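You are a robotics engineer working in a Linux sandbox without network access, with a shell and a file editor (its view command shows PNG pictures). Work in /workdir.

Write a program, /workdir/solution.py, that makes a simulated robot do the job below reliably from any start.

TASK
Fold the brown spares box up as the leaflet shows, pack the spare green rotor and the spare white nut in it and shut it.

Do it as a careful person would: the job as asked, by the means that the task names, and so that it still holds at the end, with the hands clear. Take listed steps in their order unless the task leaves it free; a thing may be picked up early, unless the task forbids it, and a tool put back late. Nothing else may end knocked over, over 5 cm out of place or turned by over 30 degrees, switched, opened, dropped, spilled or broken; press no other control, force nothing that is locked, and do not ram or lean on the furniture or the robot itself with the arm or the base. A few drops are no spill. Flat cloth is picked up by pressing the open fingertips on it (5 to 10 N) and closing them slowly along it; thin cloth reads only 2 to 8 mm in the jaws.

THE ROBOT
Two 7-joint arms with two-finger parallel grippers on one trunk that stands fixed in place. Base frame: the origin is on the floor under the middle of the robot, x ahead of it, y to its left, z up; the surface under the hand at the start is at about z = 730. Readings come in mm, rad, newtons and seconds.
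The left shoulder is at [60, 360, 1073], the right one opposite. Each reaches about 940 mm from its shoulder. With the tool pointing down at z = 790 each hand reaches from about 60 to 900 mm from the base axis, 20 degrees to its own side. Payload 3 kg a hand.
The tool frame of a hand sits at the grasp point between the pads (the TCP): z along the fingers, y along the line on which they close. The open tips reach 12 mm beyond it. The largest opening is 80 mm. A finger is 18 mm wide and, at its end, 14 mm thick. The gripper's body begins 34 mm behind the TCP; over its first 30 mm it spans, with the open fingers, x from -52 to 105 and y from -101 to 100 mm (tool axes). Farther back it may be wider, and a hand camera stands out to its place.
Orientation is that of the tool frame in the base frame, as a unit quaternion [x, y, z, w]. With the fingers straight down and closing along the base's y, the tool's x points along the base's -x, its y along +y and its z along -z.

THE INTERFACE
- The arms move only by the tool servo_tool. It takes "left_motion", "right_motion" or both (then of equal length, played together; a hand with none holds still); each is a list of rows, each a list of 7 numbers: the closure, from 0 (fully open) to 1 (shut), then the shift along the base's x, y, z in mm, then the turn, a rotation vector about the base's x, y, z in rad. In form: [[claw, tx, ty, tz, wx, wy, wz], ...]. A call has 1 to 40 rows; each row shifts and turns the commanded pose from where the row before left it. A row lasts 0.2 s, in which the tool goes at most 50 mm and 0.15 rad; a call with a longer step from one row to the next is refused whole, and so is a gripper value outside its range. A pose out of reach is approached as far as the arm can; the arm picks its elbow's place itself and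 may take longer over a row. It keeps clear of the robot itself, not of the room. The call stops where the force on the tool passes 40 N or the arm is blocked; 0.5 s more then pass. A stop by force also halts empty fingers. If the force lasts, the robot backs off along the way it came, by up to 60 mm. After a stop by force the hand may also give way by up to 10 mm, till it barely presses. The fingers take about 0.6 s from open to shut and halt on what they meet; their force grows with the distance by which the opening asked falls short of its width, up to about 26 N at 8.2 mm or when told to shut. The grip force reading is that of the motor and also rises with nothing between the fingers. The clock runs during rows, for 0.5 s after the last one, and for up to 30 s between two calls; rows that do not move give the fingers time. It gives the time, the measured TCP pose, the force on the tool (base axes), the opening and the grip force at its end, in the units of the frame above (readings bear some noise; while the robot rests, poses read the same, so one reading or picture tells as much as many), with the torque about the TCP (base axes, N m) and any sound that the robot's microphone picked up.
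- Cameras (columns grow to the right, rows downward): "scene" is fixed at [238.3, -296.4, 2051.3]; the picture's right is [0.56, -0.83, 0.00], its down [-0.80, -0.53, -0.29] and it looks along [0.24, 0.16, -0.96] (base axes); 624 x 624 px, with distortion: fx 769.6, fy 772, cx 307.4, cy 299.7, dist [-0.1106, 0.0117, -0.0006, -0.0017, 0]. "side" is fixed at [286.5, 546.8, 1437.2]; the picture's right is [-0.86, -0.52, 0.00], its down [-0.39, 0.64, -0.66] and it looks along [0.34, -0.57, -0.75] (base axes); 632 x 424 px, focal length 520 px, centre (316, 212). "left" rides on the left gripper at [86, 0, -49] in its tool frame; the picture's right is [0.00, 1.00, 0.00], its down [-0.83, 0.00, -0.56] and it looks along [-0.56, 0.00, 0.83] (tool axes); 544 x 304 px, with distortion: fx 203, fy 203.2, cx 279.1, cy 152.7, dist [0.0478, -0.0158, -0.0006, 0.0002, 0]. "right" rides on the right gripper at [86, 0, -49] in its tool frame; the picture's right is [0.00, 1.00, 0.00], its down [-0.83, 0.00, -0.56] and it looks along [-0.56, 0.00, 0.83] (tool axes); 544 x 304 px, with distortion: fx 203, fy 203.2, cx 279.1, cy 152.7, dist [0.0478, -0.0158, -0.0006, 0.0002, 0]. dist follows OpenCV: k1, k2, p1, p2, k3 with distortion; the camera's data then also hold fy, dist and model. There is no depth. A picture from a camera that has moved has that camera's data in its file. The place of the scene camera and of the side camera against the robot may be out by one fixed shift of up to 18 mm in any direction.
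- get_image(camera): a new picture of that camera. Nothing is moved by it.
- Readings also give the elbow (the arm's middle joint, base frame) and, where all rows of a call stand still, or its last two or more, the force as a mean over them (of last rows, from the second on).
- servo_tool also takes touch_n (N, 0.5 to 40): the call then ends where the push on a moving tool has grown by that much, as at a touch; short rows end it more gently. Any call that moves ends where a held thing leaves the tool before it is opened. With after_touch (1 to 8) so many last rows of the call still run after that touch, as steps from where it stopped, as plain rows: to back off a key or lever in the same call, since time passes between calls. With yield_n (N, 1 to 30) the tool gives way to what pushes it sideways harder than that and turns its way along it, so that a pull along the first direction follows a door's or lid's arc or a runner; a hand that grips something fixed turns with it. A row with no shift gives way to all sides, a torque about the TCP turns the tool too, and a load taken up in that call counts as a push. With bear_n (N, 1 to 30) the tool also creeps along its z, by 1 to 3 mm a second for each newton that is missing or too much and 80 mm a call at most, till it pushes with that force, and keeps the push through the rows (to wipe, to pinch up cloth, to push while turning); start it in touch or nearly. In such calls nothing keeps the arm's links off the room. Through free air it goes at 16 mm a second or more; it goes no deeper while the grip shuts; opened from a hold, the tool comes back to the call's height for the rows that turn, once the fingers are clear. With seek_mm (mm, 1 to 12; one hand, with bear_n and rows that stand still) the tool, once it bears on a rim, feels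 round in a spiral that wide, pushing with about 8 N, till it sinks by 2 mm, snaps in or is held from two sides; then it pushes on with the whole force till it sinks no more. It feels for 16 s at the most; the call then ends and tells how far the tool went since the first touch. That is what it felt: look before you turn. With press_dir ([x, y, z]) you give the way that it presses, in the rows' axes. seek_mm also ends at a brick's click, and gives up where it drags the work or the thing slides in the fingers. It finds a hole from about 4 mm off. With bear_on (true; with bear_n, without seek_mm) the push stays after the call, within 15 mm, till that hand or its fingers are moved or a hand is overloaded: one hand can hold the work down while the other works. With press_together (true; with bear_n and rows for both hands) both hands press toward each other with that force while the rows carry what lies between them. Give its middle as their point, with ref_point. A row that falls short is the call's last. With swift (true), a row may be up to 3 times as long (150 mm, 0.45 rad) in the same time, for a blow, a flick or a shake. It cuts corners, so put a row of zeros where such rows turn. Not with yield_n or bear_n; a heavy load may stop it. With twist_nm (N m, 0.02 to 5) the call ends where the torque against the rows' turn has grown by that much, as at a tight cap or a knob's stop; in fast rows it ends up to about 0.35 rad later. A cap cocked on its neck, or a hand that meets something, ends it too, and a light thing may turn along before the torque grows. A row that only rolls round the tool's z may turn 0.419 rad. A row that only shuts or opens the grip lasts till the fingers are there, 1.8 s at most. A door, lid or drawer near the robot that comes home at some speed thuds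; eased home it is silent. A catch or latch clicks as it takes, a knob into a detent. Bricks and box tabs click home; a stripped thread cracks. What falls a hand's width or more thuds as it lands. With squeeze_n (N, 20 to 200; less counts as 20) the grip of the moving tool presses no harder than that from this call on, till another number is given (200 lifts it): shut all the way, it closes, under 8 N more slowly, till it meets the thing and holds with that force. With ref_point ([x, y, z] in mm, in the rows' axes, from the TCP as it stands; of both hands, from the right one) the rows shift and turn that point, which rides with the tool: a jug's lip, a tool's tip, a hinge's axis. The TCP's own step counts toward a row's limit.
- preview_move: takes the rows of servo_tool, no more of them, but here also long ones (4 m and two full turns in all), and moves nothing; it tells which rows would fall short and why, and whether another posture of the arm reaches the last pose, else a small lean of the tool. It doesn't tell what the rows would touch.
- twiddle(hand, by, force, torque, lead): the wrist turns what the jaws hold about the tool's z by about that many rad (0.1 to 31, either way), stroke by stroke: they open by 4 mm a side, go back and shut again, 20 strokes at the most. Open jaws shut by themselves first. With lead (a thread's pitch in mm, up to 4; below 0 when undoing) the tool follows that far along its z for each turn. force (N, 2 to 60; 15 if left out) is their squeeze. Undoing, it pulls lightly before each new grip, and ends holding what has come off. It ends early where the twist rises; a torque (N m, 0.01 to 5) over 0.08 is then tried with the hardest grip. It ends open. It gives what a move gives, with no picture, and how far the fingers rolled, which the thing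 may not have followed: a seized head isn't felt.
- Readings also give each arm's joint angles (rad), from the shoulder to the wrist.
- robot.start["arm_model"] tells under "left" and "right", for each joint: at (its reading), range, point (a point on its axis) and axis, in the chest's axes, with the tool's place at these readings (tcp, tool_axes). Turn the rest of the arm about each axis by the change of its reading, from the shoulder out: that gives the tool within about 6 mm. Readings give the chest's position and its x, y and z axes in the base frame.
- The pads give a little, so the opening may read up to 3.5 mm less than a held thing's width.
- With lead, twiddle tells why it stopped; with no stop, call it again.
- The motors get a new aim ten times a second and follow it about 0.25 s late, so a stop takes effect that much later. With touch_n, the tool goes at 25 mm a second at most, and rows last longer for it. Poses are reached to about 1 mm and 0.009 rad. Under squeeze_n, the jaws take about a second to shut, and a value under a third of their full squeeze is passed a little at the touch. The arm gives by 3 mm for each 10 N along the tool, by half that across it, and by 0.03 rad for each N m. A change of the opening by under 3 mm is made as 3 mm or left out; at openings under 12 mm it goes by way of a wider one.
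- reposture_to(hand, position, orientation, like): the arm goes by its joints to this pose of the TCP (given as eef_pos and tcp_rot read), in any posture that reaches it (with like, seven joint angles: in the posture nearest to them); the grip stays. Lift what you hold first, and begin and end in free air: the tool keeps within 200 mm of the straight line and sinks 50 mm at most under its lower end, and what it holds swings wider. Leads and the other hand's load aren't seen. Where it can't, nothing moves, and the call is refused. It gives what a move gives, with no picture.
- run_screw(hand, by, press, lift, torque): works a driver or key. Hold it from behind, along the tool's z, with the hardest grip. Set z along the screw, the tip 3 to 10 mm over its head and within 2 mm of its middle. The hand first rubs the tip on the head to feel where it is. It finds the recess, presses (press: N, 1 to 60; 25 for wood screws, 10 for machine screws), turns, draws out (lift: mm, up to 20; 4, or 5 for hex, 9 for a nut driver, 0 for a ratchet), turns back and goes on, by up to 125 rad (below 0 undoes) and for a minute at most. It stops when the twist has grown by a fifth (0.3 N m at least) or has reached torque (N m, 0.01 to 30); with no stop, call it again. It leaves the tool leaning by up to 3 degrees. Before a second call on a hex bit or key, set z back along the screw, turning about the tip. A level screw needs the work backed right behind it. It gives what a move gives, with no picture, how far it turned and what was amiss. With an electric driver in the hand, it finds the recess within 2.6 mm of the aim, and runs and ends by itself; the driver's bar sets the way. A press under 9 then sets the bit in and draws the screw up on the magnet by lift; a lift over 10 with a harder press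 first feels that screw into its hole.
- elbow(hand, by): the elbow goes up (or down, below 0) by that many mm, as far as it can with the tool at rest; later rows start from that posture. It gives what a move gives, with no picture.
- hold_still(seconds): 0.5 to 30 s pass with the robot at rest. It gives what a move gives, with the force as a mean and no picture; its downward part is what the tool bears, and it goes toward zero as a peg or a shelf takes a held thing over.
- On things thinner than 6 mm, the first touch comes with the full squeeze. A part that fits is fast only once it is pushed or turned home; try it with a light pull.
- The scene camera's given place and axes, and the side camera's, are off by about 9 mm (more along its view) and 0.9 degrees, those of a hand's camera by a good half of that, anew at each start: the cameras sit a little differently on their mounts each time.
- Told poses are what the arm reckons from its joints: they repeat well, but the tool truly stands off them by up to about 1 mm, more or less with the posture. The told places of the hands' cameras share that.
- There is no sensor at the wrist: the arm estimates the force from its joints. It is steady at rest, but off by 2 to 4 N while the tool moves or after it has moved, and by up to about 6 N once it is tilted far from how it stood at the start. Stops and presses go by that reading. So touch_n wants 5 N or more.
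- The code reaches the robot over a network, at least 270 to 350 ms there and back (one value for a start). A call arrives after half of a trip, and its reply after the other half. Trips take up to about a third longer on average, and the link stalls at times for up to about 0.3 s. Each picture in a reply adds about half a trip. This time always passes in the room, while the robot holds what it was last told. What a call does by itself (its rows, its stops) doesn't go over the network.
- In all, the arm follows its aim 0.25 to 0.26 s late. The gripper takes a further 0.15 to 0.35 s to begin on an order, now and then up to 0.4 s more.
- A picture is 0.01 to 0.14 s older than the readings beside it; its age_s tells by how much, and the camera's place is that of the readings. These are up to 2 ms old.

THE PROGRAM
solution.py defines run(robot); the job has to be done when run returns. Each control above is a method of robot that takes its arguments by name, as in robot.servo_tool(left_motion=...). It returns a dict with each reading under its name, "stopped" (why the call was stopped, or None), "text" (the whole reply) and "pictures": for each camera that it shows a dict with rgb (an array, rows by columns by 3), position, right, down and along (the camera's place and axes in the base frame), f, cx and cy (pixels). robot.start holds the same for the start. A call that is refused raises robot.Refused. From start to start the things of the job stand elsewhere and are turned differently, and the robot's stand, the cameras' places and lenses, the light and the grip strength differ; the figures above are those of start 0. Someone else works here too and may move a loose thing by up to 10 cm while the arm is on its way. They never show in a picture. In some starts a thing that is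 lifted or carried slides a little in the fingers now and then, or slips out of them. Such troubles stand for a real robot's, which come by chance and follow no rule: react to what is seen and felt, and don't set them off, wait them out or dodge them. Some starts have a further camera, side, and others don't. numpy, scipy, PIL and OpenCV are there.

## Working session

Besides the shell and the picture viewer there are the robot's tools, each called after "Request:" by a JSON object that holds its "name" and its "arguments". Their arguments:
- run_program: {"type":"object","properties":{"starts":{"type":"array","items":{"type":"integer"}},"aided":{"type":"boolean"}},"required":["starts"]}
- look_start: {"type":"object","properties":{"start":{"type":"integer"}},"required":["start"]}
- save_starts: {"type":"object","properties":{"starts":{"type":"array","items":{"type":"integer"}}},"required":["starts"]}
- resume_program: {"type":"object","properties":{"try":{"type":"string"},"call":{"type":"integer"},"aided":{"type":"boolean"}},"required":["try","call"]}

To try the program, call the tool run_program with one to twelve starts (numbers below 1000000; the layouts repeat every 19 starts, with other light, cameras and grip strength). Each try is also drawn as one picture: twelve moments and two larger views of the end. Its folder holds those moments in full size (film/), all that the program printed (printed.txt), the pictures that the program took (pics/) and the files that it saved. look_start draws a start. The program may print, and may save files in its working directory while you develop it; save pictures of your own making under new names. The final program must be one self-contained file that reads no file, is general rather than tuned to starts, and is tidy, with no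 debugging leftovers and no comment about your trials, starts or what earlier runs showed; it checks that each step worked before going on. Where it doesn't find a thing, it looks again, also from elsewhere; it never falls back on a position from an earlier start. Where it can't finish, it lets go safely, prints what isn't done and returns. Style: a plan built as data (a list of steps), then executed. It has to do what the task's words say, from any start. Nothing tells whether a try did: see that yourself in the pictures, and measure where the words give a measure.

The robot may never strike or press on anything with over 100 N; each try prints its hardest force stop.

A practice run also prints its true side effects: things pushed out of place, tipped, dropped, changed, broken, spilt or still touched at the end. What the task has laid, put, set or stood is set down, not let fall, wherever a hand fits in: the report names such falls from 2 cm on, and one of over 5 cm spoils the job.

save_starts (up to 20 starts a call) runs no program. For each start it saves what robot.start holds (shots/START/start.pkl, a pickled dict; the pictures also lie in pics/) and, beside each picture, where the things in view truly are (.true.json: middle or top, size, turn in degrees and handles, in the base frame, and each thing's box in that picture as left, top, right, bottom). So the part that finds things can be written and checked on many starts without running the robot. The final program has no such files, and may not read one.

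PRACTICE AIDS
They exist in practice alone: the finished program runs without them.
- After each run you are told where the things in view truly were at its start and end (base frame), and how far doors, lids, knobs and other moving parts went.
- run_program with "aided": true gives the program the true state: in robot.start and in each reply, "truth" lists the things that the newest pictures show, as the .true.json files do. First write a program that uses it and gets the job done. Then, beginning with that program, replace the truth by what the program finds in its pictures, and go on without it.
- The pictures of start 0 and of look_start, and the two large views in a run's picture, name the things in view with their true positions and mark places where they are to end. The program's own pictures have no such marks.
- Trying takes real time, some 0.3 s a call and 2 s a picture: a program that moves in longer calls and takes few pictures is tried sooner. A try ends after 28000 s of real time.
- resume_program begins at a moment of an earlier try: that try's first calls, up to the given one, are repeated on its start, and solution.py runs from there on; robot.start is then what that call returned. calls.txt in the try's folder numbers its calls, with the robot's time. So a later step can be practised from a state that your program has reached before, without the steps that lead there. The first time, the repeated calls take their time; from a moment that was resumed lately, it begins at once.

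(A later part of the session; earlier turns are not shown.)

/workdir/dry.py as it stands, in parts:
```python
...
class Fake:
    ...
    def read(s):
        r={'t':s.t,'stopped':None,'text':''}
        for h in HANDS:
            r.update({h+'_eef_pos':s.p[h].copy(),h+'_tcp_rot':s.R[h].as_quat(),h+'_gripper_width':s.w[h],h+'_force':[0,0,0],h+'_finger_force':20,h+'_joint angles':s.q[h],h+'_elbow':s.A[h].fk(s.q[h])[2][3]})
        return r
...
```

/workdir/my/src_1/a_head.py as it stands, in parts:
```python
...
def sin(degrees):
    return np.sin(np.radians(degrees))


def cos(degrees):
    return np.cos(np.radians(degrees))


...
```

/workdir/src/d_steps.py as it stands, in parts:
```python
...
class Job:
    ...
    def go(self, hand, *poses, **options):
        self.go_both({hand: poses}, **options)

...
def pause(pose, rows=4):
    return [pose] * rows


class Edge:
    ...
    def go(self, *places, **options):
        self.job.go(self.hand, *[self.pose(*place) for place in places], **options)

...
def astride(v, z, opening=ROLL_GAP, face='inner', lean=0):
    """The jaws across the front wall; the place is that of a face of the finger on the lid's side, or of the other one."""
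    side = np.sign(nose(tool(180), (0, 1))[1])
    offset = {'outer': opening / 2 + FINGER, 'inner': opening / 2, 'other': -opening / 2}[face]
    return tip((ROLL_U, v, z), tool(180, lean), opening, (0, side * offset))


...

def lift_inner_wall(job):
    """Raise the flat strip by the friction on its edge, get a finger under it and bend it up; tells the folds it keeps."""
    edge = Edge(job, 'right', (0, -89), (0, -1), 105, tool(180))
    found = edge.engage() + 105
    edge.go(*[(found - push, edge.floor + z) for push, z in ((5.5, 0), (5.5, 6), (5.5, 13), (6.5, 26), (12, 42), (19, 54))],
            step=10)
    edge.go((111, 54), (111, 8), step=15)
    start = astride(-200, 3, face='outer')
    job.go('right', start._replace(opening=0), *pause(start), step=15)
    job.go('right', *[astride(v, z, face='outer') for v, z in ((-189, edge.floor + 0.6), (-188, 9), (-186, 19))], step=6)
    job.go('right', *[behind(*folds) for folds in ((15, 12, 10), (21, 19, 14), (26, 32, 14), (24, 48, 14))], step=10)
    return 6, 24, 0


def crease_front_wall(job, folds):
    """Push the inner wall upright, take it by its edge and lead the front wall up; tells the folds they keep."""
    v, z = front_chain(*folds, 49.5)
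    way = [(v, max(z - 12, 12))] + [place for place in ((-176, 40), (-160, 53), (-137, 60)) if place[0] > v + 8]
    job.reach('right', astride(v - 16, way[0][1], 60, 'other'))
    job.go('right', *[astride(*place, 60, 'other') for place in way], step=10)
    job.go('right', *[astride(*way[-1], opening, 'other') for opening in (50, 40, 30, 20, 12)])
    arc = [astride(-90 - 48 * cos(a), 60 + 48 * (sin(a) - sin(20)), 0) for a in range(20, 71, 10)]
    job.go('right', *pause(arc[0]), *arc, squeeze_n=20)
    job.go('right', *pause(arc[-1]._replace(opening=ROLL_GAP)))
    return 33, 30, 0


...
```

```bash
cd /workdir; python3 - <<'E'
p='src/d_steps.py'; s=open(p).read()
s=s.replace("""    arc = [astride(-90 - 48 * cos(a), 60 + 48 * (sin(a) - sin(20)), 0) for a in range(20, 71, 10)]
    job.go('right', *pause(arc[0]), *arc, squeeze_n=20)
""","""    arc = [astride(-90 - 48 * cos(a), 60 + 48 * (sin(a) - sin(20)) + 4 * (a > 20), 0) for a in range(20, 71, 10)]
    job.go('right', *pause(arc[0]), *arc, step=4, squeeze_n=20)
""")
open(p,'w').write(s)
E
./B
```

```text
(no output)
```

Request:
{"name": "run_program", "arguments": {"starts": [38,39,40,41,42,43], "aided": true}}

```text
start 38: the program ran to its end; ended at 498 s after 224 calls; force stops 9, the hardest at 51 N; side effects: none; picture: runs/096_start38/film.png
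truly, at the start (base frame, mm): brown spares box middle [541.0, -29.0, 731.0], turned -7.0 degrees; spare green rotor middle [562.0, -396.0, 746.0], turned -139.0 degrees; brown spares box inside top [541.0, -27.0, 733.0], turned -7.0 degrees; spare white nut middle [550.0, -301.0, 743.0], turned -169.0 degrees; grey tray middle [562.0, -362.0, 735.0], turned -169.0 degrees; brown spares box left side middle [421.0, -15.0, 731.0], turned to 0.0 degrees (shut 90.0, open 0.0); brown spares box inner wall middle [521.0, -196.0, 731.0], turned to 0.0 degrees (shut 90.0, open 0.0); brown spares box left back ear middle [435.0, 97.0, 731.0], turned to 0.0 degrees (shut 90.0, open 0.0); brown spares box back wall middle [554.0, 83.0, 731.0], turned to -0.0 degrees (shut 90.0, open 0.0); brown spares box wall top middle [525.0, -169.0, 731.0], turned to -0.0 degrees (shut 90.0, open 0.0); brown spares box left front ear middle [408.0, -129.0, 731.0], turned to -0.0 degrees (shut 90.0, open 0.0); brown spares box front wall middle [528.0, -142.0, 731.0], turned to -0.0 degrees (shut 90.0, open 0.0); brown spares box right side middle [661.0, -43.0, 731.0], turned to 0.0 degrees (shut 90.0, open 0.0); brown spares box left lid wing middle [458.0, 207.0, 731.0], turned to 0.0 degrees (shut 90.0, open 0.0); brown spares box lid middle [567.0, 191.0, 731.0], turned to 0.0 degrees (shut 90.0, open 0.0); brown spares box right back ear middle [674.0, 69.0, 731.0], turned to 0.0 degrees (shut 90.0, open 0.0)
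truly, at the end (base frame, mm): brown spares box middle [545.0, 80.0, 732.0], turned 4.0 degrees; spare green rotor middle [562.0, -396.0, 746.0], turned -139.0 degrees; brown spares box inside top [544.0, 82.0, 733.0], turned 4.0 degrees; spare white nut middle [550.0, -301.0, 743.0], turned -169.0 degrees; brown spares box inner wall middle [551.0, -15.0, 791.0], turned to 44.3 degrees (shut 90.0, open 0.0); brown spares box wall top middle [552.0, -36.0, 774.0], turned to 46.4 degrees (shut 90.0, open 0.0); brown spares box front wall middle [551.0, -23.0, 751.0], turned to 55.0 degrees (shut 90.0, open 0.0); brown spares box left front ear middle [475.0, -17.0, 762.0], turned to 77.4 degrees (shut 90.0, open 0.0); brown spares box right front ear middle [626.0, -7.0, 763.0], turned to 77.5 degrees (shut 90.0, open 0.0); brown spares box lid flap middle [524.0, 404.0, 732.0], turned to 0.1 degrees (shut 90.0, open 0.0); brown spares box left side middle [442.0, 74.0, 755.0], turned to 74.9 degrees (shut 90.0, open 0.0); brown spares box lid middle [530.0, 301.0, 731.0], turned to 0.0 degrees (shut 90.0, open 0.0); brown spares box right side middle [648.0, 87.0, 755.0], turned to 73.3 degrees (shut 90.0, open 0.0); brown spares box right lid wing middle [640.0, 311.0, 732.0], turned to 0.1 degrees (shut 90.0, open 0.0); brown spares box left lid wing middle [420.0, 297.0, 732.0], turned to 0.2 degrees (shut 90.0, open 0.0); brown spares box back wall middle [537.0, 193.0, 732.0], turned to -0.1 degrees (shut 90.0, open 0.0)
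truly, parts that move: brown spares box left side turns from 90 (shut) to 0 (open) degrees: 0 at the start, 0 to 143.6 on the way, 74.9 at the end; brown spares box inner wall turns from 90 (shut) to 0 (open) degrees: 0 at the start, -0.5 to 81.5 on the way, 44.3 at the end; brown spares box left back ear turns from 90 (shut) to 0 (open) degrees: 0 at the start, -16.8 to 0.1 on the way, -9.5 at the end; brown spares box back wall turns from 90 (shut) to 0 (open) degrees: -0 at the start, -0.1 to 3.4 on the way, -0.1 at the end; brown spares box wall top turns from 90 (shut) to 0 (open) degrees: -0 at the start, -0.7 to 92.3 on the way, 46.4 at the end; brown spares box left front ear turns from 90 (shut) to 0 (open) degrees: -0 at the start, -16.8 to 130.5 on the way, 77.4 at the end; brown spares box front wall turns from 90 (shut) to 0 (open) degrees: -0 at the start, -0 to 96.4 on the way, 55 at the end; brown spares box right side turns from 90 (shut) to 0 (open) degrees: 0 at the start, 0 to 140.7 on the way, 73.3 at the end
While trying to roll the front wall over the ears: stopped in row 6 (right hand): the force on the tool passed its limit at 41 N (the readings are from after the stop); the commanded pose is now the measured one
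While trying to roll the front wall over the ears: stopped in row 6 (right hand): the force on the tool passed its limit at 47 N (the readings are from after the stop); the commanded pose is now the measured one
While trying to roll the front wall over the ears: stopped in row 9 (left hand): the force on the tool passed its limit at 40 N (the readings are from after the stop); the commanded pose is now the measured one
Stopped: could not roll the front wall over the ears. Not done: roll the front wall over the ears; turn the back ears in; bend the far wing up; bend the near wing up; bend the flap up; raise the back wall; pack the rotor; pack the nut; shut the lid.

start 39: the program ran to its end; ended at 597 s after 278 calls; force stops 5, the hardest at 45 N; side effects: none; picture: runs/096_start39/film.png
truly, at the start (base frame, mm): brown spares box middle [505.0, -36.0, 731.0], turned -20.0 degrees; spare green rotor middle [533.0, -379.0, 746.0], turned 158.0 degrees; brown spares box inside top [505.0, -35.0, 733.0], turned -20.0 degrees; spare white nut middle [612.0, -324.0, 743.0], turned 128.0 degrees; grey tray middle [563.0, -363.0, 735.0], turned 128.0 degrees; brown spares box back wall middle [542.0, 70.0, 731.0], turned to -0.0 degrees (shut 90.0, open 0.0); brown spares box left back ear middle [429.0, 110.0, 731.0], turned to 0.0 degrees (shut 90.0, open 0.0); brown spares box left side middle [391.0, 4.0, 731.0], turned to 0.0 degrees (shut 90.0, open 0.0); brown spares box inner wall middle [448.0, -194.0, 731.0], turned to 0.0 degrees (shut 90.0, open 0.0); brown spares box lid middle [579.0, 172.0, 731.0], turned to 0.0 degrees (shut 90.0, open 0.0); brown spares box left lid wing middle [475.0, 212.0, 731.0], turned to 0.0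 degrees (shut 90.0, open 0.0); brown spares box wall top middle [457.0, -169.0, 731.0], turned to -0.0 degrees (shut 90.0, open 0.0); brown spares box right back ear middle [656.0, 30.0, 731.0], turned to 0.0 degrees (shut 90.0, open 0.0); brown spares box right front ear middle [580.0, -185.0, 731.0], turned to -0.0 degrees (shut 90.0, open 0.0); brown spares box right side middle [618.0, -77.0, 731.0], turned to 0.0 degrees (shut 90.0, open 0.0); brown spares box front wall middle [467.0, -143.0, 731.0], turned to -0.0 degrees (shut 90.0, open 0.0)
truly, at the end (base frame, mm): brown spares box middle [536.0, 56.0, 732.0], turned 1.0 degrees; spare green rotor middle [533.0, -379.0, 746.0], turned 158.0 degrees; brown spares box inside top [536.0, 58.0, 733.0], turned 1.0 degrees; spare white nut middle [612.0, -324.0, 743.0], turned 128.0 degrees; brown spares box inner wall middle [538.0, -48.0, 792.0], turned to 54.2 degrees (shut 90.0, open 0.0); brown spares box wall top middle [538.0, -64.0, 772.0], turned to 29.6 degrees (shut 90.0, open 0.0); brown spares box front wall middle [538.0, -48.0, 750.0], turned to 50.1 degrees (shut 90.0, open 0.0); brown spares box left front ear middle [462.0, -37.0, 762.0], turned to 76.6 degrees (shut 90.0, open 0.0); brown spares box right front ear middle [613.0, -34.0, 763.0], turned to 77.4 degrees (shut 90.0, open 0.0); brown spares box lid flap middle [529.0, 381.0, 732.0], turned to 0.0 degrees (shut 90.0, open 0.0); brown spares box lid middle [531.0, 278.0, 731.0], turned to 0.0 degrees (shut 90.0, open 0.0); brown spares box left side middle [433.0, 54.0, 755.0], turned to 74.5 degrees (shut 90.0, open 0.0); brown spares box right side middle [639.0, 58.0, 755.0], turned to 73.3 degrees (shut 90.0, open 0.0); brown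 spares box right lid wing middle [642.0, 283.0, 732.0], turned to 0.1 degrees (shut 90.0, open 0.0); brown spares box left lid wing middle [421.0, 279.0, 732.0], turned to 0.3 degrees (shut 90.0, open 0.0); brown spares box back wall middle [534.0, 170.0, 732.0], turned to -0.0 degrees (shut 90.0, open 0.0)
truly, parts that move: brown spares box back wall turns from 90 (shut) to 0 (open) degrees: -0 at the start, -0 to 2.6 on the way, -0 at the end; brown spares box left back ear turns from 90 (shut) to 0 (open) degrees: 0 at the start, -16.8 to 0 on the way, -8.9 at the end; brown spares box left side turns from 90 (shut) to 0 (open) degrees: 0 at the start, 0 to 143.5 on the way, 74.5 at the end; brown spares box inner wall turns from 90 (shut) to 0 (open) degrees: 0 at the start, -1 to 108 on the way, 54.2 at the end; brown spares box lid turns from 90 (shut) to 0 (open) degrees: 0 at the start, 0 to 1.6 on the way, 0 at the end; brown spares box left lid wing turns from 90 (shut) to 0 (open) degrees: 0 at the start, 0 to 0.3 on the way, 0.3 at the end; brown spares box wall top turns from 90 (shut) to 0 (open) degrees: -0 at the start, -0.7 to 91.7 on the way, 29.6 at the end; brown spares box right back ear turns from 90 (shut) to 0 (open) degrees: 0 at the start, -10.2 to 0 on the way, -3.5 at the end
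While trying to roll the front wall over the ears: stopped in row 5 (right hand): the force on the tool passed its limit at 44 N (the readings are from after the stop); the commanded pose is now the measured one
Stopped: could not roll the front wall over the ears. Not done: roll the front wall over the ears; turn the back ears in; bend the far wing up; bend the near wing up; bend the flap up; raise the back wall; pack the rotor; pack the nut; shut the lid.

start 40: the program ran to its end; ended at 571 s after 258 calls; force stops 9, the hardest at 44 N; side effects: none; picture: runs/096_start40/film.png
truly, at the start (base frame, mm): brown spares box middle [535.0, -1.0, 731.0], turned 5.0 degrees; spare green rotor middle [594.0, -281.0, 746.0], turned -38.0 degrees; brown spares box inside top [534.0, 1.0, 733.0], turned 5.0 degrees; spare white nut middle [504.0, -312.0, 743.0], turned -68.0 degrees; brown spares box back wall middle [525.0, 112.0, 731.0], turned to -0.0 degrees (shut 90.0, open 0.0); brown spares box right back ear middle [645.0, 122.0, 731.0], turned to 0.0 degrees (shut 90.0, open 0.0); grey tray middle [561.0, -289.0, 735.0], turned -68.0 degrees; brown spares box lid middle [516.0, 220.0, 731.0], turned to 0.0 degrees (shut 90.0, open 0.0); brown spares box right lid wing middle [626.0, 232.0, 731.0], turned to 0.0 degrees (shut 90.0, open 0.0); brown spares box left front ear middle [424.0, -125.0, 731.0], turned to -0.0 degrees (shut 90.0, open 0.0); brown spares box inner wall middle [549.0, -168.0, 731.0], turned to -0.0 degrees (shut 90.0, open 0.0); brown spares box wall top middle [546.0, -141.0, 731.0], turned to -0.0 degrees (shut 90.0, open 0.0); brown spares box right side middle [655.0, 9.0, 731.0], turned to 0.0 degrees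 (shut 90.0, open 0.0); brown spares box left back ear middle [405.0, 102.0, 731.0], turned to 0.0 degrees (shut 90.0, open 0.0); brown spares box left lid wing middle [406.0, 214.0, 731.0], turned to 0.0 degrees (shut 90.0, open 0.0); brown spares box front wall middle [544.0, -114.0, 731.0], turned to -0.0 degrees (shut 90.0, open 0.0)
truly, at the end (base frame, mm): brown spares box middle [507.0, 110.0, 732.0], turned 3.0 degrees; spare green rotor middle [594.0, -281.0, 746.0], turned -38.0 degrees; brown spares box inside top [507.0, 112.0, 733.0], turned 3.0 degrees; spare white nut middle [504.0, -312.0, 743.0], turned -68.0 degrees; brown spares box inner wall middle [512.0, 10.0, 790.0], turned to 63.9 degrees (shut 90.0, open 0.0); brown spares box wall top middle [512.0, -9.0, 773.0], turned to 28.3 degrees (shut 90.0, open 0.0); brown spares box front wall middle [512.0, 6.0, 751.0], turned to 52.3 degrees (shut 90.0, open 0.0); brown spares box left front ear middle [436.0, 14.0, 762.0], turned to 76.1 degrees (shut 90.0, open 0.0); brown spares box right front ear middle [587.0, 20.0, 762.0], turned to 75.9 degrees (shut 90.0, open 0.0); brown spares box lid flap middle [493.0, 434.0, 732.0], turned to 0.0 degrees (shut 90.0, open 0.0); brown spares box lid middle [497.0, 331.0, 731.0], turned to 0.0 degrees (shut 90.0, open 0.0); brown spares box left side middle [404.0, 105.0, 755.0], turned to 74.7 degrees (shut 90.0, open 0.0); brown spares box right side middle [610.0, 114.0, 755.0], turned to 73.8 degrees (shut 90.0, open 0.0); brown spares box right lid wing middle [608.0, 339.0, 732.0], turned to 0.1 degrees (shut 90.0, open 0.0); brown spares box left lid wing middle [387.0, 329.0, 732.0], turned to 0.2 degrees (shut 90.0, open 0.0); grey tray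 middle [561.0, -289.0, 735.0], turned -68.0 degrees
truly, parts that move: brown spares box back wall turns from 90 (shut) to 0 (open) degrees: -0 at the start, -0.1 to 1.4 on the way, -0 at the end; brown spares box right back ear turns from 90 (shut) to 0 (open) degrees: 0 at the start, -11.2 to 0.1 on the way, -4.7 at the end; brown spares box lid turns from 90 (shut) to 0 (open) degrees: 0 at the start, 0 to 0 on the way, 0 at the end; brown spares box right lid wing turns from 90 (shut) to 0 (open) degrees: 0 at the start, 0 to 0.1 on the way, 0.1 at the end; brown spares box left front ear turns from 90 (shut) to 0 (open) degrees: -0 at the start, -16.2 to 130 on the way, 76.1 at the end; brown spares box inner wall turns from 90 (shut) to 0 (open) degrees: -0 at the start, -1.5 to 108.6 on the way, 63.9 at the end; brown spares box wall top turns from 90 (shut) to 0 (open) degrees: -0 at the start, -1 to 91.1 on the way, 28.3 at the end; brown spares box right side turns from 90 (shut) to 0 (open) degrees: 0 at the start, 0 to 141 on the way, 73.8 at the end
While trying to roll the front wall over the ears: stopped in row 7 (right hand): the force on the tool passed its limit at 44 N (the readings are from after the stop); the commanded pose is now the measured one
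While trying to roll the front wall over the ears: stopped in row 8 (right hand): the force on the tool passed its limit at 40 N (the readings are from after the stop); the commanded pose is now the measured one
Stopped: could not roll the front wall over the ears. Not done: roll the front wall over the ears; turn the back ears in; bend the far wing up; bend the near wing up; bend the flap up; raise the back wall; pack the rotor; pack the nut; shut the lid.

start 41: the program ran to its end; ended at 674 s after 298 calls; force stops 5, the hardest at 41 N; side effects: none; picture: runs/096_start41/film.png
truly, at the start (base frame, mm): brown spares box middle [588.0, -5.0, 731.0], turned 2.0 degrees; spare green rotor middle [538.0, -287.0, 746.0], turned 46.0 degrees; brown spares box inside top [588.0, -3.0, 733.0], turned 2.0 degrees; spare white nut middle [558.0, -381.0, 743.0], turned 16.0 degrees; brown spares box back wall middle [584.0, 109.0, 731.0], turned to -0.0 degrees (shut 90.0, open 0.0); brown spares box left back ear middle [463.0, 103.0, 731.0], turned to 0.0 degrees (shut 90.0, open 0.0); grey tray middle [541.0, -321.0, 735.0], turned 16.0 degrees; brown spares box lid middle [579.0, 217.0, 731.0], turned to 0.0 degrees (shut 90.0, open 0.0); brown spares box left lid wing middle [469.0, 215.0, 731.0], turned to 0.0 degrees (shut 90.0, open 0.0); brown spares box left side middle [467.0, -9.0, 731.0], turned to 0.0 degrees (shut 90.0, open 0.0); brown spares box left front ear middle [472.0, -124.0, 731.0], turned to -0.0 degrees (shut 90.0, open 0.0); brown spares box right back ear middle [704.0, 113.0, 731.0], turned to 0.0 degrees (shut 90.0, open 0.0); brown spares box inner wall middle [595.0, -172.0, 731.0], turned to -0.0 degrees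 (shut 90.0, open 0.0); brown spares box right lid wing middle [690.0, 224.0, 731.0], turned to 0.0 degrees (shut 90.0, open 0.0); brown spares box wall top middle [594.0, -145.0, 731.0], turned to -0.0 degrees (shut 90.0, open 0.0); brown spares box lid flap middle [575.0, 320.0, 731.0], turned to 0.0 degrees (shut 90.0, open 0.0)
truly, at the end (base frame, mm): brown spares box middle [567.0, 20.0, 731.0], turned -1.0 degrees; spare green rotor middle [541.0, 28.0, 745.0], turned 60.0 degrees; brown spares box inside top [567.0, 21.0, 733.0], turned -1.0 degrees; spare white nut middle [623.0, 21.0, 742.0], turned 63.0 degrees; brown spares box wall top middle [566.0, -66.0, 780.0], turned to 81.9 degrees (shut 90.0, open 0.0); brown spares box front wall middle [565.0, -70.0, 756.0], turned to 89.5 degrees (shut 90.0, open 0.0); brown spares box inner wall middle [566.0, -63.0, 757.0], turned to 97.2 degrees (shut 90.0, open 0.0); brown spares box lid flap middle [566.0, -59.0, 753.0], turned to 87.1 degrees (shut 90.0, open 0.0); brown spares box right front ear middle [633.0, -68.0, 756.0], turned to 89.6 degrees (shut 90.0, open 0.0); brown spares box left front ear middle [498.0, -65.0, 756.0], turned to 89.6 degrees (shut 90.0, open 0.0); brown spares box lid middle [567.0, 25.0, 776.0], turned to 93.0 degrees (shut 90.0, open 0.0); brown spares box right lid wing middle [659.0, 21.0, 758.0], turned to 91.2 degrees (shut 90.0, open 0.0); brown spares box right side middle [664.0, 18.0, 756.0], turned to 89.4 degrees (shut 90.0, open 0.0); brown spares box left lid wing middle [476.0, 24.0, 758.0], turned to 91.4 degrees (shut 90.0, open 0.0); brown spares box left side middle [470.0, 21.0, 756.0], turned to 89.4 degrees (shut 90.0, open 0.0); brown spares box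 back wall middle [569.0, 109.0, 756.0], turned to 89.2 degrees (shut 90.0, open 0.0)
truly, parts that move: brown spares box back wall turns from 90 (shut) to 0 (open) degrees: -0 at the start, -0 to 90.5 on the way, 89.2 at the end; brown spares box left back ear turns from 90 (shut) to 0 (open) degrees: 0 at the start, -15.3 to 172 on the way, 89.5 at the end; brown spares box lid turns from 90 (shut) to 0 (open) degrees: 0 at the start, 0 to 93 on the way, 93 at the end; brown spares box left lid wing turns from 90 (shut) to 0 (open) degrees: 0 at the start, 0 to 172 on the way, 91.4 at the end; brown spares box left side turns from 90 (shut) to 0 (open) degrees: 0 at the start, 0 to 143.1 on the way, 89.4 at the end; brown spares box left front ear turns from 90 (shut) to 0 (open) degrees: -0 at the start, -15.4 to 128.8 on the way, 89.6 at the end; brown spares box right back ear turns from 90 (shut) to 0 (open) degrees: 0 at the start, -10.9 to 172 on the way, 89.7 at the end; brown spares box inner wall turns from 90 (shut) to 0 (open) degrees: -0 at the start, -0.4 to 108.8 on the way, 97.2 at the end
The box is folded, packed and shut.

start 42: the program ran to its end; ended at 597 s after 283 calls; force stops 6, the hardest at 47 N; side effects: none; picture: runs/096_start42/film.png
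truly, at the start (base frame, mm): brown spares box middle [476.0, 54.0, 731.0], turned -15.0 degrees; spare green rotor middle [496.0, -352.0, 746.0], turned -2.0 degrees; brown spares box inside top [476.0, 56.0, 733.0], turned -15.0 degrees; spare white nut middle [441.0, -430.0, 743.0], turned -32.0 degrees; brown spares box right side middle [592.0, 23.0, 731.0], turned to 0.0 degrees (shut 90.0, open 0.0); brown spares box back wall middle [505.0, 164.0, 731.0], turned to -0.0 degrees (shut 90.0, open 0.0); brown spares box right back ear middle [621.0, 132.0, 731.0], turned to 0.0 degrees (shut 90.0, open 0.0); brown spares box front wall middle [447.0, -55.0, 731.0], turned to -0.0 degrees (shut 90.0, open 0.0); brown spares box right front ear middle [563.0, -88.0, 731.0], turned to -0.0 degrees (shut 90.0, open 0.0); brown spares box wall top middle [439.0, -82.0, 731.0], turned to -0.0 degrees (shut 90.0, open 0.0); brown spares box left side middle [359.0, 86.0, 731.0], turned to 0.0 degrees (shut 90.0, open 0.0); brown spares box inner wall middle [432.0, -108.0, 731.0], turned to -0.0 degrees (shut 90.0, open 0.0); brown spares box left back ear middle [389.0, 194.0, 731.0], turned to 0.0 degrees (shut 90.0, open 0.0); spares box leaflet middle [798.0, -57.0, 863.0], turned -90.0 degrees; brown spares box left front ear middle [330.0, -26.0, 731.0], turned to -0.0 degrees (shut 90.0, open 0.0); brown spares box lid middle [533.0, 268.0, 731.0], turned to 0.0 degrees (shut 90.0, open 0.0)
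truly, at the end (base frame, mm): brown spares box middle [507.0, 41.0, 732.0], turned 2.0 degrees; spare green rotor middle [496.0, -352.0, 746.0], turned -2.0 degrees; brown spares box inside top [507.0, 42.0, 733.0], turned 2.0 degrees; spare white nut middle [441.0, -430.0, 743.0], turned -32.0 degrees; brown spares box inner wall middle [510.0, -59.0, 790.0], turned to 58.9 degrees (shut 90.0, open 0.0); brown spares box wall top middle [510.0, -78.0, 773.0], turned to 33.6 degrees (shut 90.0, open 0.0); brown spares box front wall middle [510.0, -63.0, 751.0], turned to 52.7 degrees (shut 90.0, open 0.0); brown spares box left front ear middle [434.0, -54.0, 762.0], turned to 76.2 degrees (shut 90.0, open 0.0); brown spares box right front ear middle [586.0, -49.0, 763.0], turned to 77.1 degrees (shut 90.0, open 0.0); brown spares box lid flap middle [497.0, 365.0, 732.0], turned to 0.8 degrees (shut 90.0, open 0.0); brown spares box lid middle [500.0, 262.0, 732.0], turned to -0.0 degrees (shut 90.0, open 0.0); brown spares box left side middle [404.0, 37.0, 755.0], turned to 74.6 degrees (shut 90.0, open 0.0); brown spares box right side middle [610.0, 44.0, 755.0], turned to 73.5 degrees (shut 90.0, open 0.0); brown spares box right lid wing middle [611.0, 268.0, 732.0], turned to 1.1 degrees (shut 90.0, open 0.0); brown spares box left lid wing middle [389.0, 261.0, 732.0], turned to 0.1 degrees (shut 90.0, open 0.0); brown spares box back wall middle [503.0, 154.0, 732.0], turned to 0.0 degrees (shut 90.0, open 0.0)
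truly, parts that move: brown spares box right side turns from 90 (shut) to 0 (open) degrees: 0 at the start, 0 to 141.3 on the way, 73.5 at the end; brown spares box back wall turns from 90 (shut) to 0 (open) degrees: -0 at the start, -0.4 to 1.9 on the way, 0 at the end; brown spares box right back ear turns from 90 (shut) to 0 (open) degrees: 0 at the start, -11.6 to 0 on the way, -4.8 at the end; brown spares box front wall turns from 90 (shut) to 0 (open) degrees: -0 at the start, -0 to 94.7 on the way, 52.7 at the end; brown spares box right front ear turns from 90 (shut) to 0 (open) degrees: -0 at the start, -11.7 to 132.5 on the way, 77.1 at the end; brown spares box wall top turns from 90 (shut) to 0 (open) degrees: -0 at the start, -1 to 79.6 on the way, 33.6 at the end; brown spares box left side turns from 90 (shut) to 0 (open) degrees: 0 at the start, 0 to 143.7 on the way, 74.6 at the end; brown spares box inner wall turns from 90 (shut) to 0 (open) degrees: -0 at the start, -1.1 to 101.4 on the way, 58.9 at the end
While trying to roll the front wall over the ears: stopped in row 5 (right hand): the force on the tool passed its limit at 44 N (the readings are from after the stop); the commanded pose is now the measured one
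Stopped: could not roll the front wall over the ears. Not done: roll the front wall over the ears; turn the back ears in; bend the far wing up; bend the near wing up; bend the flap up; raise the back wall; pack the rotor; pack the nut; shut the lid.

start 43: the program ran to its end; ended at 757 s after 353 calls; force stops 6, the hardest at 50 N; side effects: none; picture: runs/096_start43/film.png
truly, at the start (base frame, mm): brown spares box middle [422.0, -3.0, 731.0], turned -21.0 degrees; spare green rotor middle [435.0, -359.0, 746.0], turned 50.0 degrees; brown spares box inside top [423.0, -1.0, 733.0], turned -21.0 degrees; spare white nut middle [461.0, -451.0, 743.0], turned 20.0 degrees; spares box leaflet middle [800.0, -19.0, 863.0], turned -82.0 degrees; brown spares box right back ear middle [575.0, 58.0, 731.0], turned to 0.0 degrees (shut 90.0, open 0.0); grey tray middle [440.0, -393.0, 735.0], turned 20.0 degrees; brown spares box right side middle [534.0, -47.0, 731.0], turned to 0.0 degrees (shut 90.0, open 0.0); brown spares box right lid wing middle [607.0, 165.0, 731.0], turned to 0.0 degrees (shut 90.0, open 0.0); brown spares box back wall middle [463.0, 102.0, 731.0], turned to -0.0 degrees (shut 90.0, open 0.0); brown spares box lid middle [503.0, 203.0, 731.0], turned to 0.0 degrees (shut 90.0, open 0.0); brown spares box right front ear middle [492.0, -154.0, 731.0], turned to -0.0 degrees (shut 90.0, open 0.0); brown spares box inner wall middle [361.0, -159.0, 731.0], turned to 0.0 degrees (shut 90.0, open 0.0); brown spares box wall top middle [371.0, -134.0, 731.0], turned to -0.0 degrees (shut 90.0, open 0.0); brown spares box front wall middle [381.0, -108.0, 731.0], turned to -0.0 degrees (shut 90.0, open 0.0); brown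 spares box lid flap middle [541.0, 299.0, 731.0], turned to 0.0 degrees (shut 90.0, open 0.0)
truly, at the end (base frame, mm): brown spares box middle [529.0, 2.0, 731.0], turned -2.0 degrees; spare green rotor middle [503.0, 11.0, 745.0], turned 91.0 degrees; brown spares box inside top [529.0, 4.0, 733.0], turned -2.0 degrees; spare white nut middle [587.0, 2.0, 742.0], turned 69.0 degrees; brown spares box wall top middle [526.0, -84.0, 780.0], turned to 85.1 degrees (shut 90.0, open 0.0); brown spares box front wall middle [526.0, -87.0, 756.0], turned to 89.4 degrees (shut 90.0, open 0.0); brown spares box inner wall middle [526.0, -80.0, 756.0], turned to 94.0 degrees (shut 90.0, open 0.0); brown spares box lid flap middle [526.0, -76.0, 753.0], turned to 87.4 degrees (shut 90.0, open 0.0); brown spares box right front ear middle [594.0, -85.0, 756.0], turned to 89.6 degrees (shut 90.0, open 0.0); brown spares box left front ear middle [459.0, -81.0, 756.0], turned to 89.6 degrees (shut 90.0, open 0.0); brown spares box lid middle [529.0, 8.0, 776.0], turned to 92.7 degrees (shut 90.0, open 0.0); brown spares box right lid wing middle [620.0, 3.0, 757.0], turned to 91.0 degrees (shut 90.0, open 0.0); brown spares box right side middle [625.0, 0.0, 756.0], turned to 89.4 degrees (shut 90.0, open 0.0); brown spares box left lid wing middle [437.0, 8.0, 757.0], turned to 91.3 degrees (shut 90.0, open 0.0); brown spares box left side middle [432.0, 5.0, 756.0], turned to 89.4 degrees (shut 90.0, open 0.0); brown spares box back wall middle [531.0, 92.0, 756.0], turned to 89.5 degrees (shut 90.0, open 0.0)
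truly, parts that move: brown spares box right back ear turns from 90 (shut) to 0 (open) degrees: 0 at the start, -12.6 to 172 on the way, 89.6 at the end; brown spares box right side turns from 90 (shut) to 0 (open) degrees: 0 at the start, 0 to 141.8 on the way, 89.4 at the end; brown spares box right lid wing turns from 90 (shut) to 0 (open) degrees: 0 at the start, 0 to 172 on the way, 91 at the end; brown spares box back wall turns from 90 (shut) to 0 (open) degrees: -0 at the start, -0.2 to 90.5 on the way, 89.5 at the end; brown spares box lid turns from 90 (shut) to 0 (open) degrees: 0 at the start, -0.7 to 92.7 on the way, 92.7 at the end; brown spares box right front ear turns from 90 (shut) to 0 (open) degrees: -0 at the start, -12.6 to 132.8 on the way, 89.6 at the end; brown spares box inner wall turns from 90 (shut) to 0 (open) degrees: 0 at the start, -1.3 to 109.5 on the way, 94 at the end; brown spares box wall top turns from 90 (shut) to 0 (open) degrees: -0 at the start, -1.1 to 87.2 on the way, 85.1 at the end
While trying to turn the back ears in: stopped in row 4 (left hand): the force on the tool passed its limit at 40 N (the readings are from after the stop); the commanded pose is now the measured one
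While trying to pack the nut: the nut is not where it was seen
The box is folded, packed and shut.
```

```bash
cd /workdir; C=330 my/S 6
```

```text
096_start38
   stand far side up | slide to 535,30 [-31, -15, -45, -45, -13] | @535,29 y-0.3 err -0.1,0.5,-0.3 q0.98 c0 | @534,27 y-1.2 err 0.2,0.4,-0.1 RS=71(73) q0.85 c0
   roll front wall ov | [246]push_front_wall_over:STOP r46 | [249]push_front_wall_over:STOP r44 | [253]push_front_wall_over:STOP r41 | !!  stopped in row 6 (right hand): the force on the tool passed its li | @540,47 y0.9 err -0.2,-0.1,-0.2 FW=55(55) WT=-10(33) IW=74(16) LS=75(75) RS=71(73) LF=80(77) RF=90(78) q0.90 c0 | [289]push_f
096_start40
   stand far side up | slide to 500,70 [-11, -13, -10, -10, 22] | @499,70 y0.3 err -0.3,1.1,-0.1 q0.98 c0 | @497,69 y-0.3 err -0.7,1.0,-0.3 RS=69(74) q0.89 c0
   roll front wall ov | @498,67 y-0.2 err -0.2,0.4,-0.2 FW=50(52) WT=67(48) IW=46(59) LS=80(81) RS=80(80) LF=85(80) RF=102(81) q0.93 c0 | [328]roll_front_wall:STOP r44 | [332]roll_front_wall:STOP r41 | [335]roll_front_wall:STOP r40 | [339]roll_front_wall:STOP r42 | [343]roll_front_wall:STOP r44 | !!  stopped in row 7 (right hand): 
096_start39
   stand far side up | slide to 535,25 [-42, -15, -45, -39, -13] | @534,25 y-0.1 err -1.0,-0.0,-0.1 q0.98 c0 | @532,23 y-1.1 err -0.5,-0.1,0.0 RS=70(73) q0.88 c0
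   roll front wall ov | [209]hover:STOP l40 | [254]push_front_wall_over:STOP r45 | [258]push_front_wall_over:STOP r42 | [261]push_front_wall_over:STOP r44 | !!  stopped in row 5 (right hand): the force on the tool passed its li | @534,32 y0.2 err -0.6,0.2,0.2 FW=54(54) WT=59(37) IW=-8(15) LS=76(75) RS=73(73) LF=68(77) RF=66(78) q0.
096_start42
   stand far side up | slide to 450,20 [-15, -10, 40, 40, 72] | @449,20 y0.0 err -0.7,0.4,0.0 q0.97 c0 | @447,19 y-0.8 err -1.6,-0.1,-0.1 RS=68(73) q0.90 c0
   roll front wall ov | [208]hover:STOP l40 | [256]roll_front_wall:STOP r43 | @466,-29 y-50.9 err 1.3,5.1,-0.7 FW=70(52) WT=-7(45) IW=3(57) LS=80(77) RS=72(76) LF=47(78) RF=76(80) q0.78 c0 | slide to 505,20 [42, -11, -11, -15, 17] | @503,14 y-0.2 err -1.7,-0.5,-0.2 q0.74 c0 | [367]push_front_wall_over:STOP r42 | [370]push_front_wal
096_start41
   turn front ears in | slide to 565,35 [-38, -15, -38, -38, -38] | @565,35 y-0.2 err -0.4,0.2,-0.2 q0.90 c0 | @565,35 y-0.1 err 0.1,0.0,-0.1 LF=61(58) RF=61(57) q0.91 c0
   roll front wall ov | [245]push_front_wall_over:STOP r40 | [249]push_front_wall_over:STOP r40 | [266]push_front_wall_over:STOP r40 | [270]push_front_wall_over:STOP r41 | [278]roll_front_wall:STOP l40 | @570,39 y0.9 err 0.8,-0.2,-0.2 FW=85(89) WT=101(82) IW=86(97) LS=91(89) RS=87(89) LF=86(90) RF=86(90) q0.97 c2
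   shut lid | @567,19 y-1.3 err -0.1,-0.6,-0.2 BW=94(89) LID=88(93) q0.97 c2 | !! The box is folded, packed and shut.
096_start43
   stand far side up | slide to 450,-20 [-15, -10, 40, 40, 72] | @450,-21 y-0.2 err 0.3,1.2,-0.2 q0.96 c0 | @449,-22 y-1.0 err 0.2,0.6,-0.3 RS=69(73) q0.86 c0
   roll front wall ov | [191]engage:STOP r40 | [214]hover:STOP l40 | [258]push_front_wall_over:STOP r49 | [262]push_front_wall_over:STOP r50 | [271]roll_front_wall:STOP l40 | @449,-21 y-0.2 err 1.5,0.9,-0.2 FW=88(89) WT=104(87) IW=83(92) LS=89(89) RS=89(89) LF=93(90) RF=87(90) q0.93 c2
   turn back ears in | slide to 495,20 [31, -27, 4, -5, 27] | @495,21 y0.5 err 2.2,0.7,-0.2 q0.95 c2 | [360]reach:STOP l40 | !!  stopped in row 4 (left hand): the force on the tool passed its lim | @495,20 y0.5 err 1.7,0.4,-0.2 LB=85(88) RB=-4(-5) q0.96 c2 | @495,20 y0.4 err 2.0,0.3,-0.0 LB=85(88) RB=88(89) q0.97 c2
   bend near wing up | slide to 535,20 [51, 15, 31, 11, -13] | @534,20 y0.1 err 1.3,0.3,0.1 q0.96 c2 | @532,19 y-0.2 err 2.2,-0.2,-0.2 LW=91(91) q0.97 c2
   pack nut | !!  the nut is not where it was seen | @531,18 y-0.5 err 2.3,0.2,-0.5 q0.94 c2 | spot nut None 426,-382,743 | @531,18 y-0.3 err 2.2,0.2,-0.3 q0.96 c2
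   shut lid | @529,3 y-1.7 err 0.1,1.1,0.1 BW=94(90) LID=87(93) q0.97 c2 | !! The box is folded, packed and shut.
```

```bash
cd /workdir; f(){ awk '/^== roll/{p=1} p' runs/$1*/log.txt | grep -v "reposture\|engage" | sed -E 's/push_front_wall_over/push/; s/crease_front_wall/crease/; s/roll_front_wall/roll/; s/lift_inner_wall/lift/; s/stopped in row ([0-9]+) \((.)[a-z]* hand\): the force on the tool passed its limit at/STOP\1\2/' | sed -n "$2p" | cut -c1-170; }; f 096_start38 2,24; echo; f 096_start41 9,36
```

```text
[173] reach  L -18,120,23 e -1,0,0 F -2,-1,2 |
[175] press  L -18,119,15 e 1,0,9 F -3,5,25 |
[180] reach  R -1,-186,21 e -1,0,0 F 0,0,0 |
[191] lift  R 0,-186,67 e 0,-2,1 F 0,-5,0 | FW=23 WT=11 IW=9
[193] lift  R -1,-215,20 e -1,-1,0 F 0,0,2 | FW=4 WT=-1 IW=-0
[196] lift  R 49,-236,15 e -1,0,0 F 0,0,0 w44.5 |
[198] lift  R 50,-225,31 e 0,-3,1 F 1,-7,0 w43.5 | FW=11 WT=2 IW=2
[201] lift  R 50,-176,85 e 0,-2,2 F -1,-4,2 w43.9 | FW=26 WT=45 IW=14
[203] hover  R 50,-174,125 e 0,0,0 F 0,0,0 w44.5 | FW=7 WT=18 IW=-0 RS=70
[206] reach  R 50,-172,33 e 0,0,0 F 0,0,1 w60.5 |
[210] crease  R 51,-108,72 e 1,-1,1 F -1,-4,3 w59.2 | FW=26 WT=50 IW=12 RS=63
[211] crease  R 51,-131,71 e 1,0,0 F 0,-1,2 w11.9 | FW=27 IW=9
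[216] crease  R 50,-107,104 e 0,-1,0 F -2,-5,-2 w3.1 | FW=63 WT=25 IW=-0 BW=3 RF=75 RB=-2 LS=79 LF=83 box=0,-1 y0 t3
[219] crease  R 51,-107,104 e 1,-1,-1 F 0,-2,0 w44.5 | FW=49 WT=31 IW=2 BW=-0 RF=66 LS=74 LF=74
[221] hover  R 50,-107,125 e 0,-1,0 F 0,1,0 w44.2 | FW=29 WT=25 RF=56 LF=60
[225] reach  R 49,-212,78 e -1,0,0 F 0,0,0 w44.2 |
[229] push  R 50,-98,94 e 0,-1,1 F 0,-4,-1 w43.9 | FW=88 WT=41 IW=7 RF=102 LS=65 LF=101
[231] push  R 50,-79,71 e 0,3,8 F -4,3,17 w44.5 | FW=96 WT=58 IW=14 RS=76 RF=128 LS=77 LF=126
[233] push  R 50,-78,69 e 0,-1,13 F -10,-9,32 w43.2 | IW=18 RF=130 LF=127
[234] push  R 50,-78,69 e 0,-1,7 F -5,-6,18 w43.5 | RS=78
[236] push  R 51,-77,69 e 1,4,7 F 0,5,12 w44.9 |
[238] push  R 51,-77,69 e 1,4,7 F 1,4,11 w44.9 | LS=79 LF=129
[240] push  R 51,-77,68 e 1,4,6 F 0,4,11 w44.9 | WT=60

[214] lift  R 51,-175,85 e 1,-1,2 F 1,-6,6 w43.7 | FW=26 WT=46 IW=14
[216] hover  R 50,-174,125 e 0,0,0 F 1,-3,3 w44.3 | FW=7 WT=19 IW=-0 RS=71
[219] reach  R 51,-172,33 e 1,0,0 F -2,-2,5 w60.3 |
[222] crease  R 51,-108,73 e 1,-1,1 F 3,-7,4 w60.5 | FW=27 WT=48 IW=12 RS=64
[224] crease  R 50,-131,72 e 0,0,0 F 0,-3,2 w12.6 | FW=29 IW=9
[229] crease  R 50,-107,105 e 0,-1,0 F -2,-6,-2 w2.9 | FW=63 WT=24 IW=-0 BW=4 RF=76 RB=-1 LS=81 LF=83 box=1,0 y0 t4
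[232] crease  R 50,-106,105 e 0,0,0 F 2,-4,1 w43.8 | FW=51 WT=29 IW=2 BW=-0 RF=68 LS=74 LF=75
[233] hover  (l F -1,2,22) R 50,-107,125 e 0,-1,0 F -1,-2,1 w43.6 | FW=29 WT=24 RF=57 LF=59
[237] reach  R 50,-212,78 e 0,0,0 F 1,-2,2 w43.6 |
[241] push  R 49,-98,93 e -1,-1,0 F 1,-6,3 w43.2 | FW=88 WT=40 IW=7 RF=102 LS=65 LF=102
[243] push  R 49,-79,73 e -1,2,9 F -5,-3,23 w43.6 | FW=98 WT=51 IW=17 RS=74 RF=127 LS=75 LF=126
[245] push  (l F 0,0,4) R 52,-78,73 e 2,-1,17 F 0,-6,11 w43.2 STOP3r 40 N | RF=124 box=3,1 y1
[246] push  L -17,119,15 e 3,0,9 F 0,0,26 | WT=53 RS=76 box=3,1 y1
[249] push  (l F 1,-1,2) R 54,-76,73 e 4,1,17 F 1,-2,9 w43.4 STOP5r 40 N | FW=96 LF=124 box=5,4 y1
[250] push  L -16,119,15 e 4,0,9 F 5,-1,23 | WT=55 LS=76 box=5,4 y1
[252] push  R 53,-75,69 e 3,2,14 F 3,-3,34 w43.4 | IW=22 RS=78 LF=126 box=5,4 y1
[254] push  R 53,-75,69 e 3,2,7 F 8,0,21 w43.9 | LS=78 box=5,4 y1
[256] push  R 52,-77,69 e 2,4,7 F 9,6,18 w44.7 | box=5,3 y1
[258] push  R 52,-77,68 e 2,4,6 F 9,5,17 w44.6 | WT=57 RS=80 RF=126 LS=80 LF=127 box=4,3 y1
[260] push  R 52,-77,68 e 2,4,6 F 8,4,18 w44.6 | FW=94 box=4,3 y1
[261] push  R 52,-75,67 e 2,-6,5 F 3,-15,23 w41.3 | WT=59 RF=128 LS=81 LF=129 box=4,3 y1
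[264] push  R 54,-74,68 e 4,-6,6 F 3,-16,24 w57.1 | WT=57 IW=25 RF=123 LF=123 box=4,3 y1
[266] push  (l F -1,0,4) R 55,-74,69 e 5,-2,21 F 2,-1,8 w59.5 STOP5r 40 N | RS=82 RF=114 LF=118 box=6,5 y1
[268] push  L -16,119,15 e 4,0,9 F 1,2,26 | FW=92 box=6,5 y1
[270] push  (l F 0,0,5) R 57,-71,67 e 7,1,19 F 2,-2,8 w55.2 STOP6r 41 N | IW=30 RS=84 RF=103 LS=83 LF=113 box=7,7 y1
[271] push  L -15,120,15 e 5,1,9 F 6,4,26 | box=7,7 y1
[273] push  R 56,-72,62 e 6,-1,14 F 9,-6,33 w57.5 | WT=52 IW=46 LS=86 box=7,7 y1
[275] roll  R 49,-70,33 e -1,1,0 F 2,-2,9 w42.2 | FW=88 WT=85 IW=56 RS=89 RF=89 LS=89 LF=89 box=7,7 y1
```

```bash
cd /workdir; grep -v "reposture\|engage" runs/088_start10*/log.txt | sed -n 2,24p | cut -c1-150; echo; grep -h "sweep" runs/096_start38*/log.txt | cut -c1-150; ls my/*leaf* pics/*leaf* 2>/dev/null; sed -n 1,40p card.py | grep -n "body\|palm" | cut -c1-200
```

```text
== stand the near side up
[23] reach  R 55,-22,25 e 0,0,0 F -2,0,-1 | box=2,0 y0
[25] press  R 54,-24,16 e 0,1,9 F -4,0,21 | box=2,0 y0
[30] reach  L -137,47,20 e 0,0,0 F 0,0,1 | box=2,0 y0
[40] pry  L -130,48,52 e 0,0,0 F 1,1,1 | box=4,-1 y-0
[42] pry  L -165,47,54 e 0,0,1 F -2,1,-2 | box=4,-1 y-0
[43] sweep  L -163,47,19 e 0,0,0 F 0,0,0 | box=4,-1 y-0
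[47] sweep  L -69,48,32 e 0,0,0 F -2,1,0 | box=4,-1 y-0
[50] sweep  L -122,48,90 e 0,0,0 F -1,1,0 | box=4,-1 y-0
[52] lift_off  L -122,127,126 e -1,0,0 F -1,-1,0 R 53,-25,125 e 0,0,0 F -1,1,-2 | box=3,-1 y-0
[59] stand_back  L 103,300,192 e 0,0,0 F 0,2,0 R 53,-140,192 e 0,0,0 F 0,1,-2 | box=3,-1 y-0
>> at 409,-62 y-19.3 err -1.2,0.8,-0.1 LS=0(0) q1.00 clicks 0
[68] reach  R 55,-23,25 e 0,-1,0 F -1,0,0 |
[70] press  R 55,-24,16 e 2,1,9 F 0,1,22 |
[74] reach  L -138,47,20 e -1,-1,0 F 0,0,-1 |
[84] pry  L -135,48,52 e -4,0,0 F -10,2,5 | LS=52 box=2,0 y0
[85] pry  L -167,48,53 e 0,1,0 F 0,-1,0 | LS=23 box=2,0 y0
[87] sweep  L -165,48,20 e -1,0,0 F -1,0,1 | box=2,0 y0
[91] sweep  L -74,48,37 e -4,0,5 F -13,3,15 | LS=143 LF=-17 LB=-17 box=2,0 y0
[94] sweep  L -123,48,90 e 0,0,0 F 0,2,0 | LS=74 LF=-9 LB=-9 box=2,0 y0
[95] lift_off  L -123,127,126 e 0,0,1 F 1,1,1 R 53,-25,125 e 0,-1,0 F -1,-1,-1 |
[103] stand_back  L 101,300,191 e 0,0,0 F -1,1,0 R 51,-140,192 e 0,0,0 F -1,1,-2 |
>> at 409,-62 y-19.6 err -1.3,0.7,-0.3 LS=6(74) q0.98 clicks 0

[41] sweep  L -166,47,21 e 0,0,0 F 0,0,2 |
[46] sweep  L -76,47,36 e -4,0,4 F -12,4,16 | LS=144 LF=-17 LB=-17
[49] sweep  L -125,48,90 e -1,1,0 F 0,1,1 | LS=75 LF=-10 LB=-10
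[102] sweep  R 166,-48,21 e 0,0,0 F -1,0,2 |
[107] sweep  R 77,-48,39 e 5,0,7 F 8,2,11 | RS=141 RF=-10 RB=-10 box=-1,-2 y-1
[110] sweep  R 124,-49,90 e 0,-2,0 F 0,0,0 | RS=73 RF=-4 RB=-4 box=-1,-2 y-1
my/leaf0.png
my/leaf1.png
my/leaf2.png
my/leaf3.png
my/leaf4.png
my/leaf5.png
my/leaf6.png
my/leaf7.png
my/leaf8.png
my/leafs.png
40:    B=hand_boxes(w); names=['tip','tip','fing','fing','body','body','cube','cam','wrist']; out={}
```

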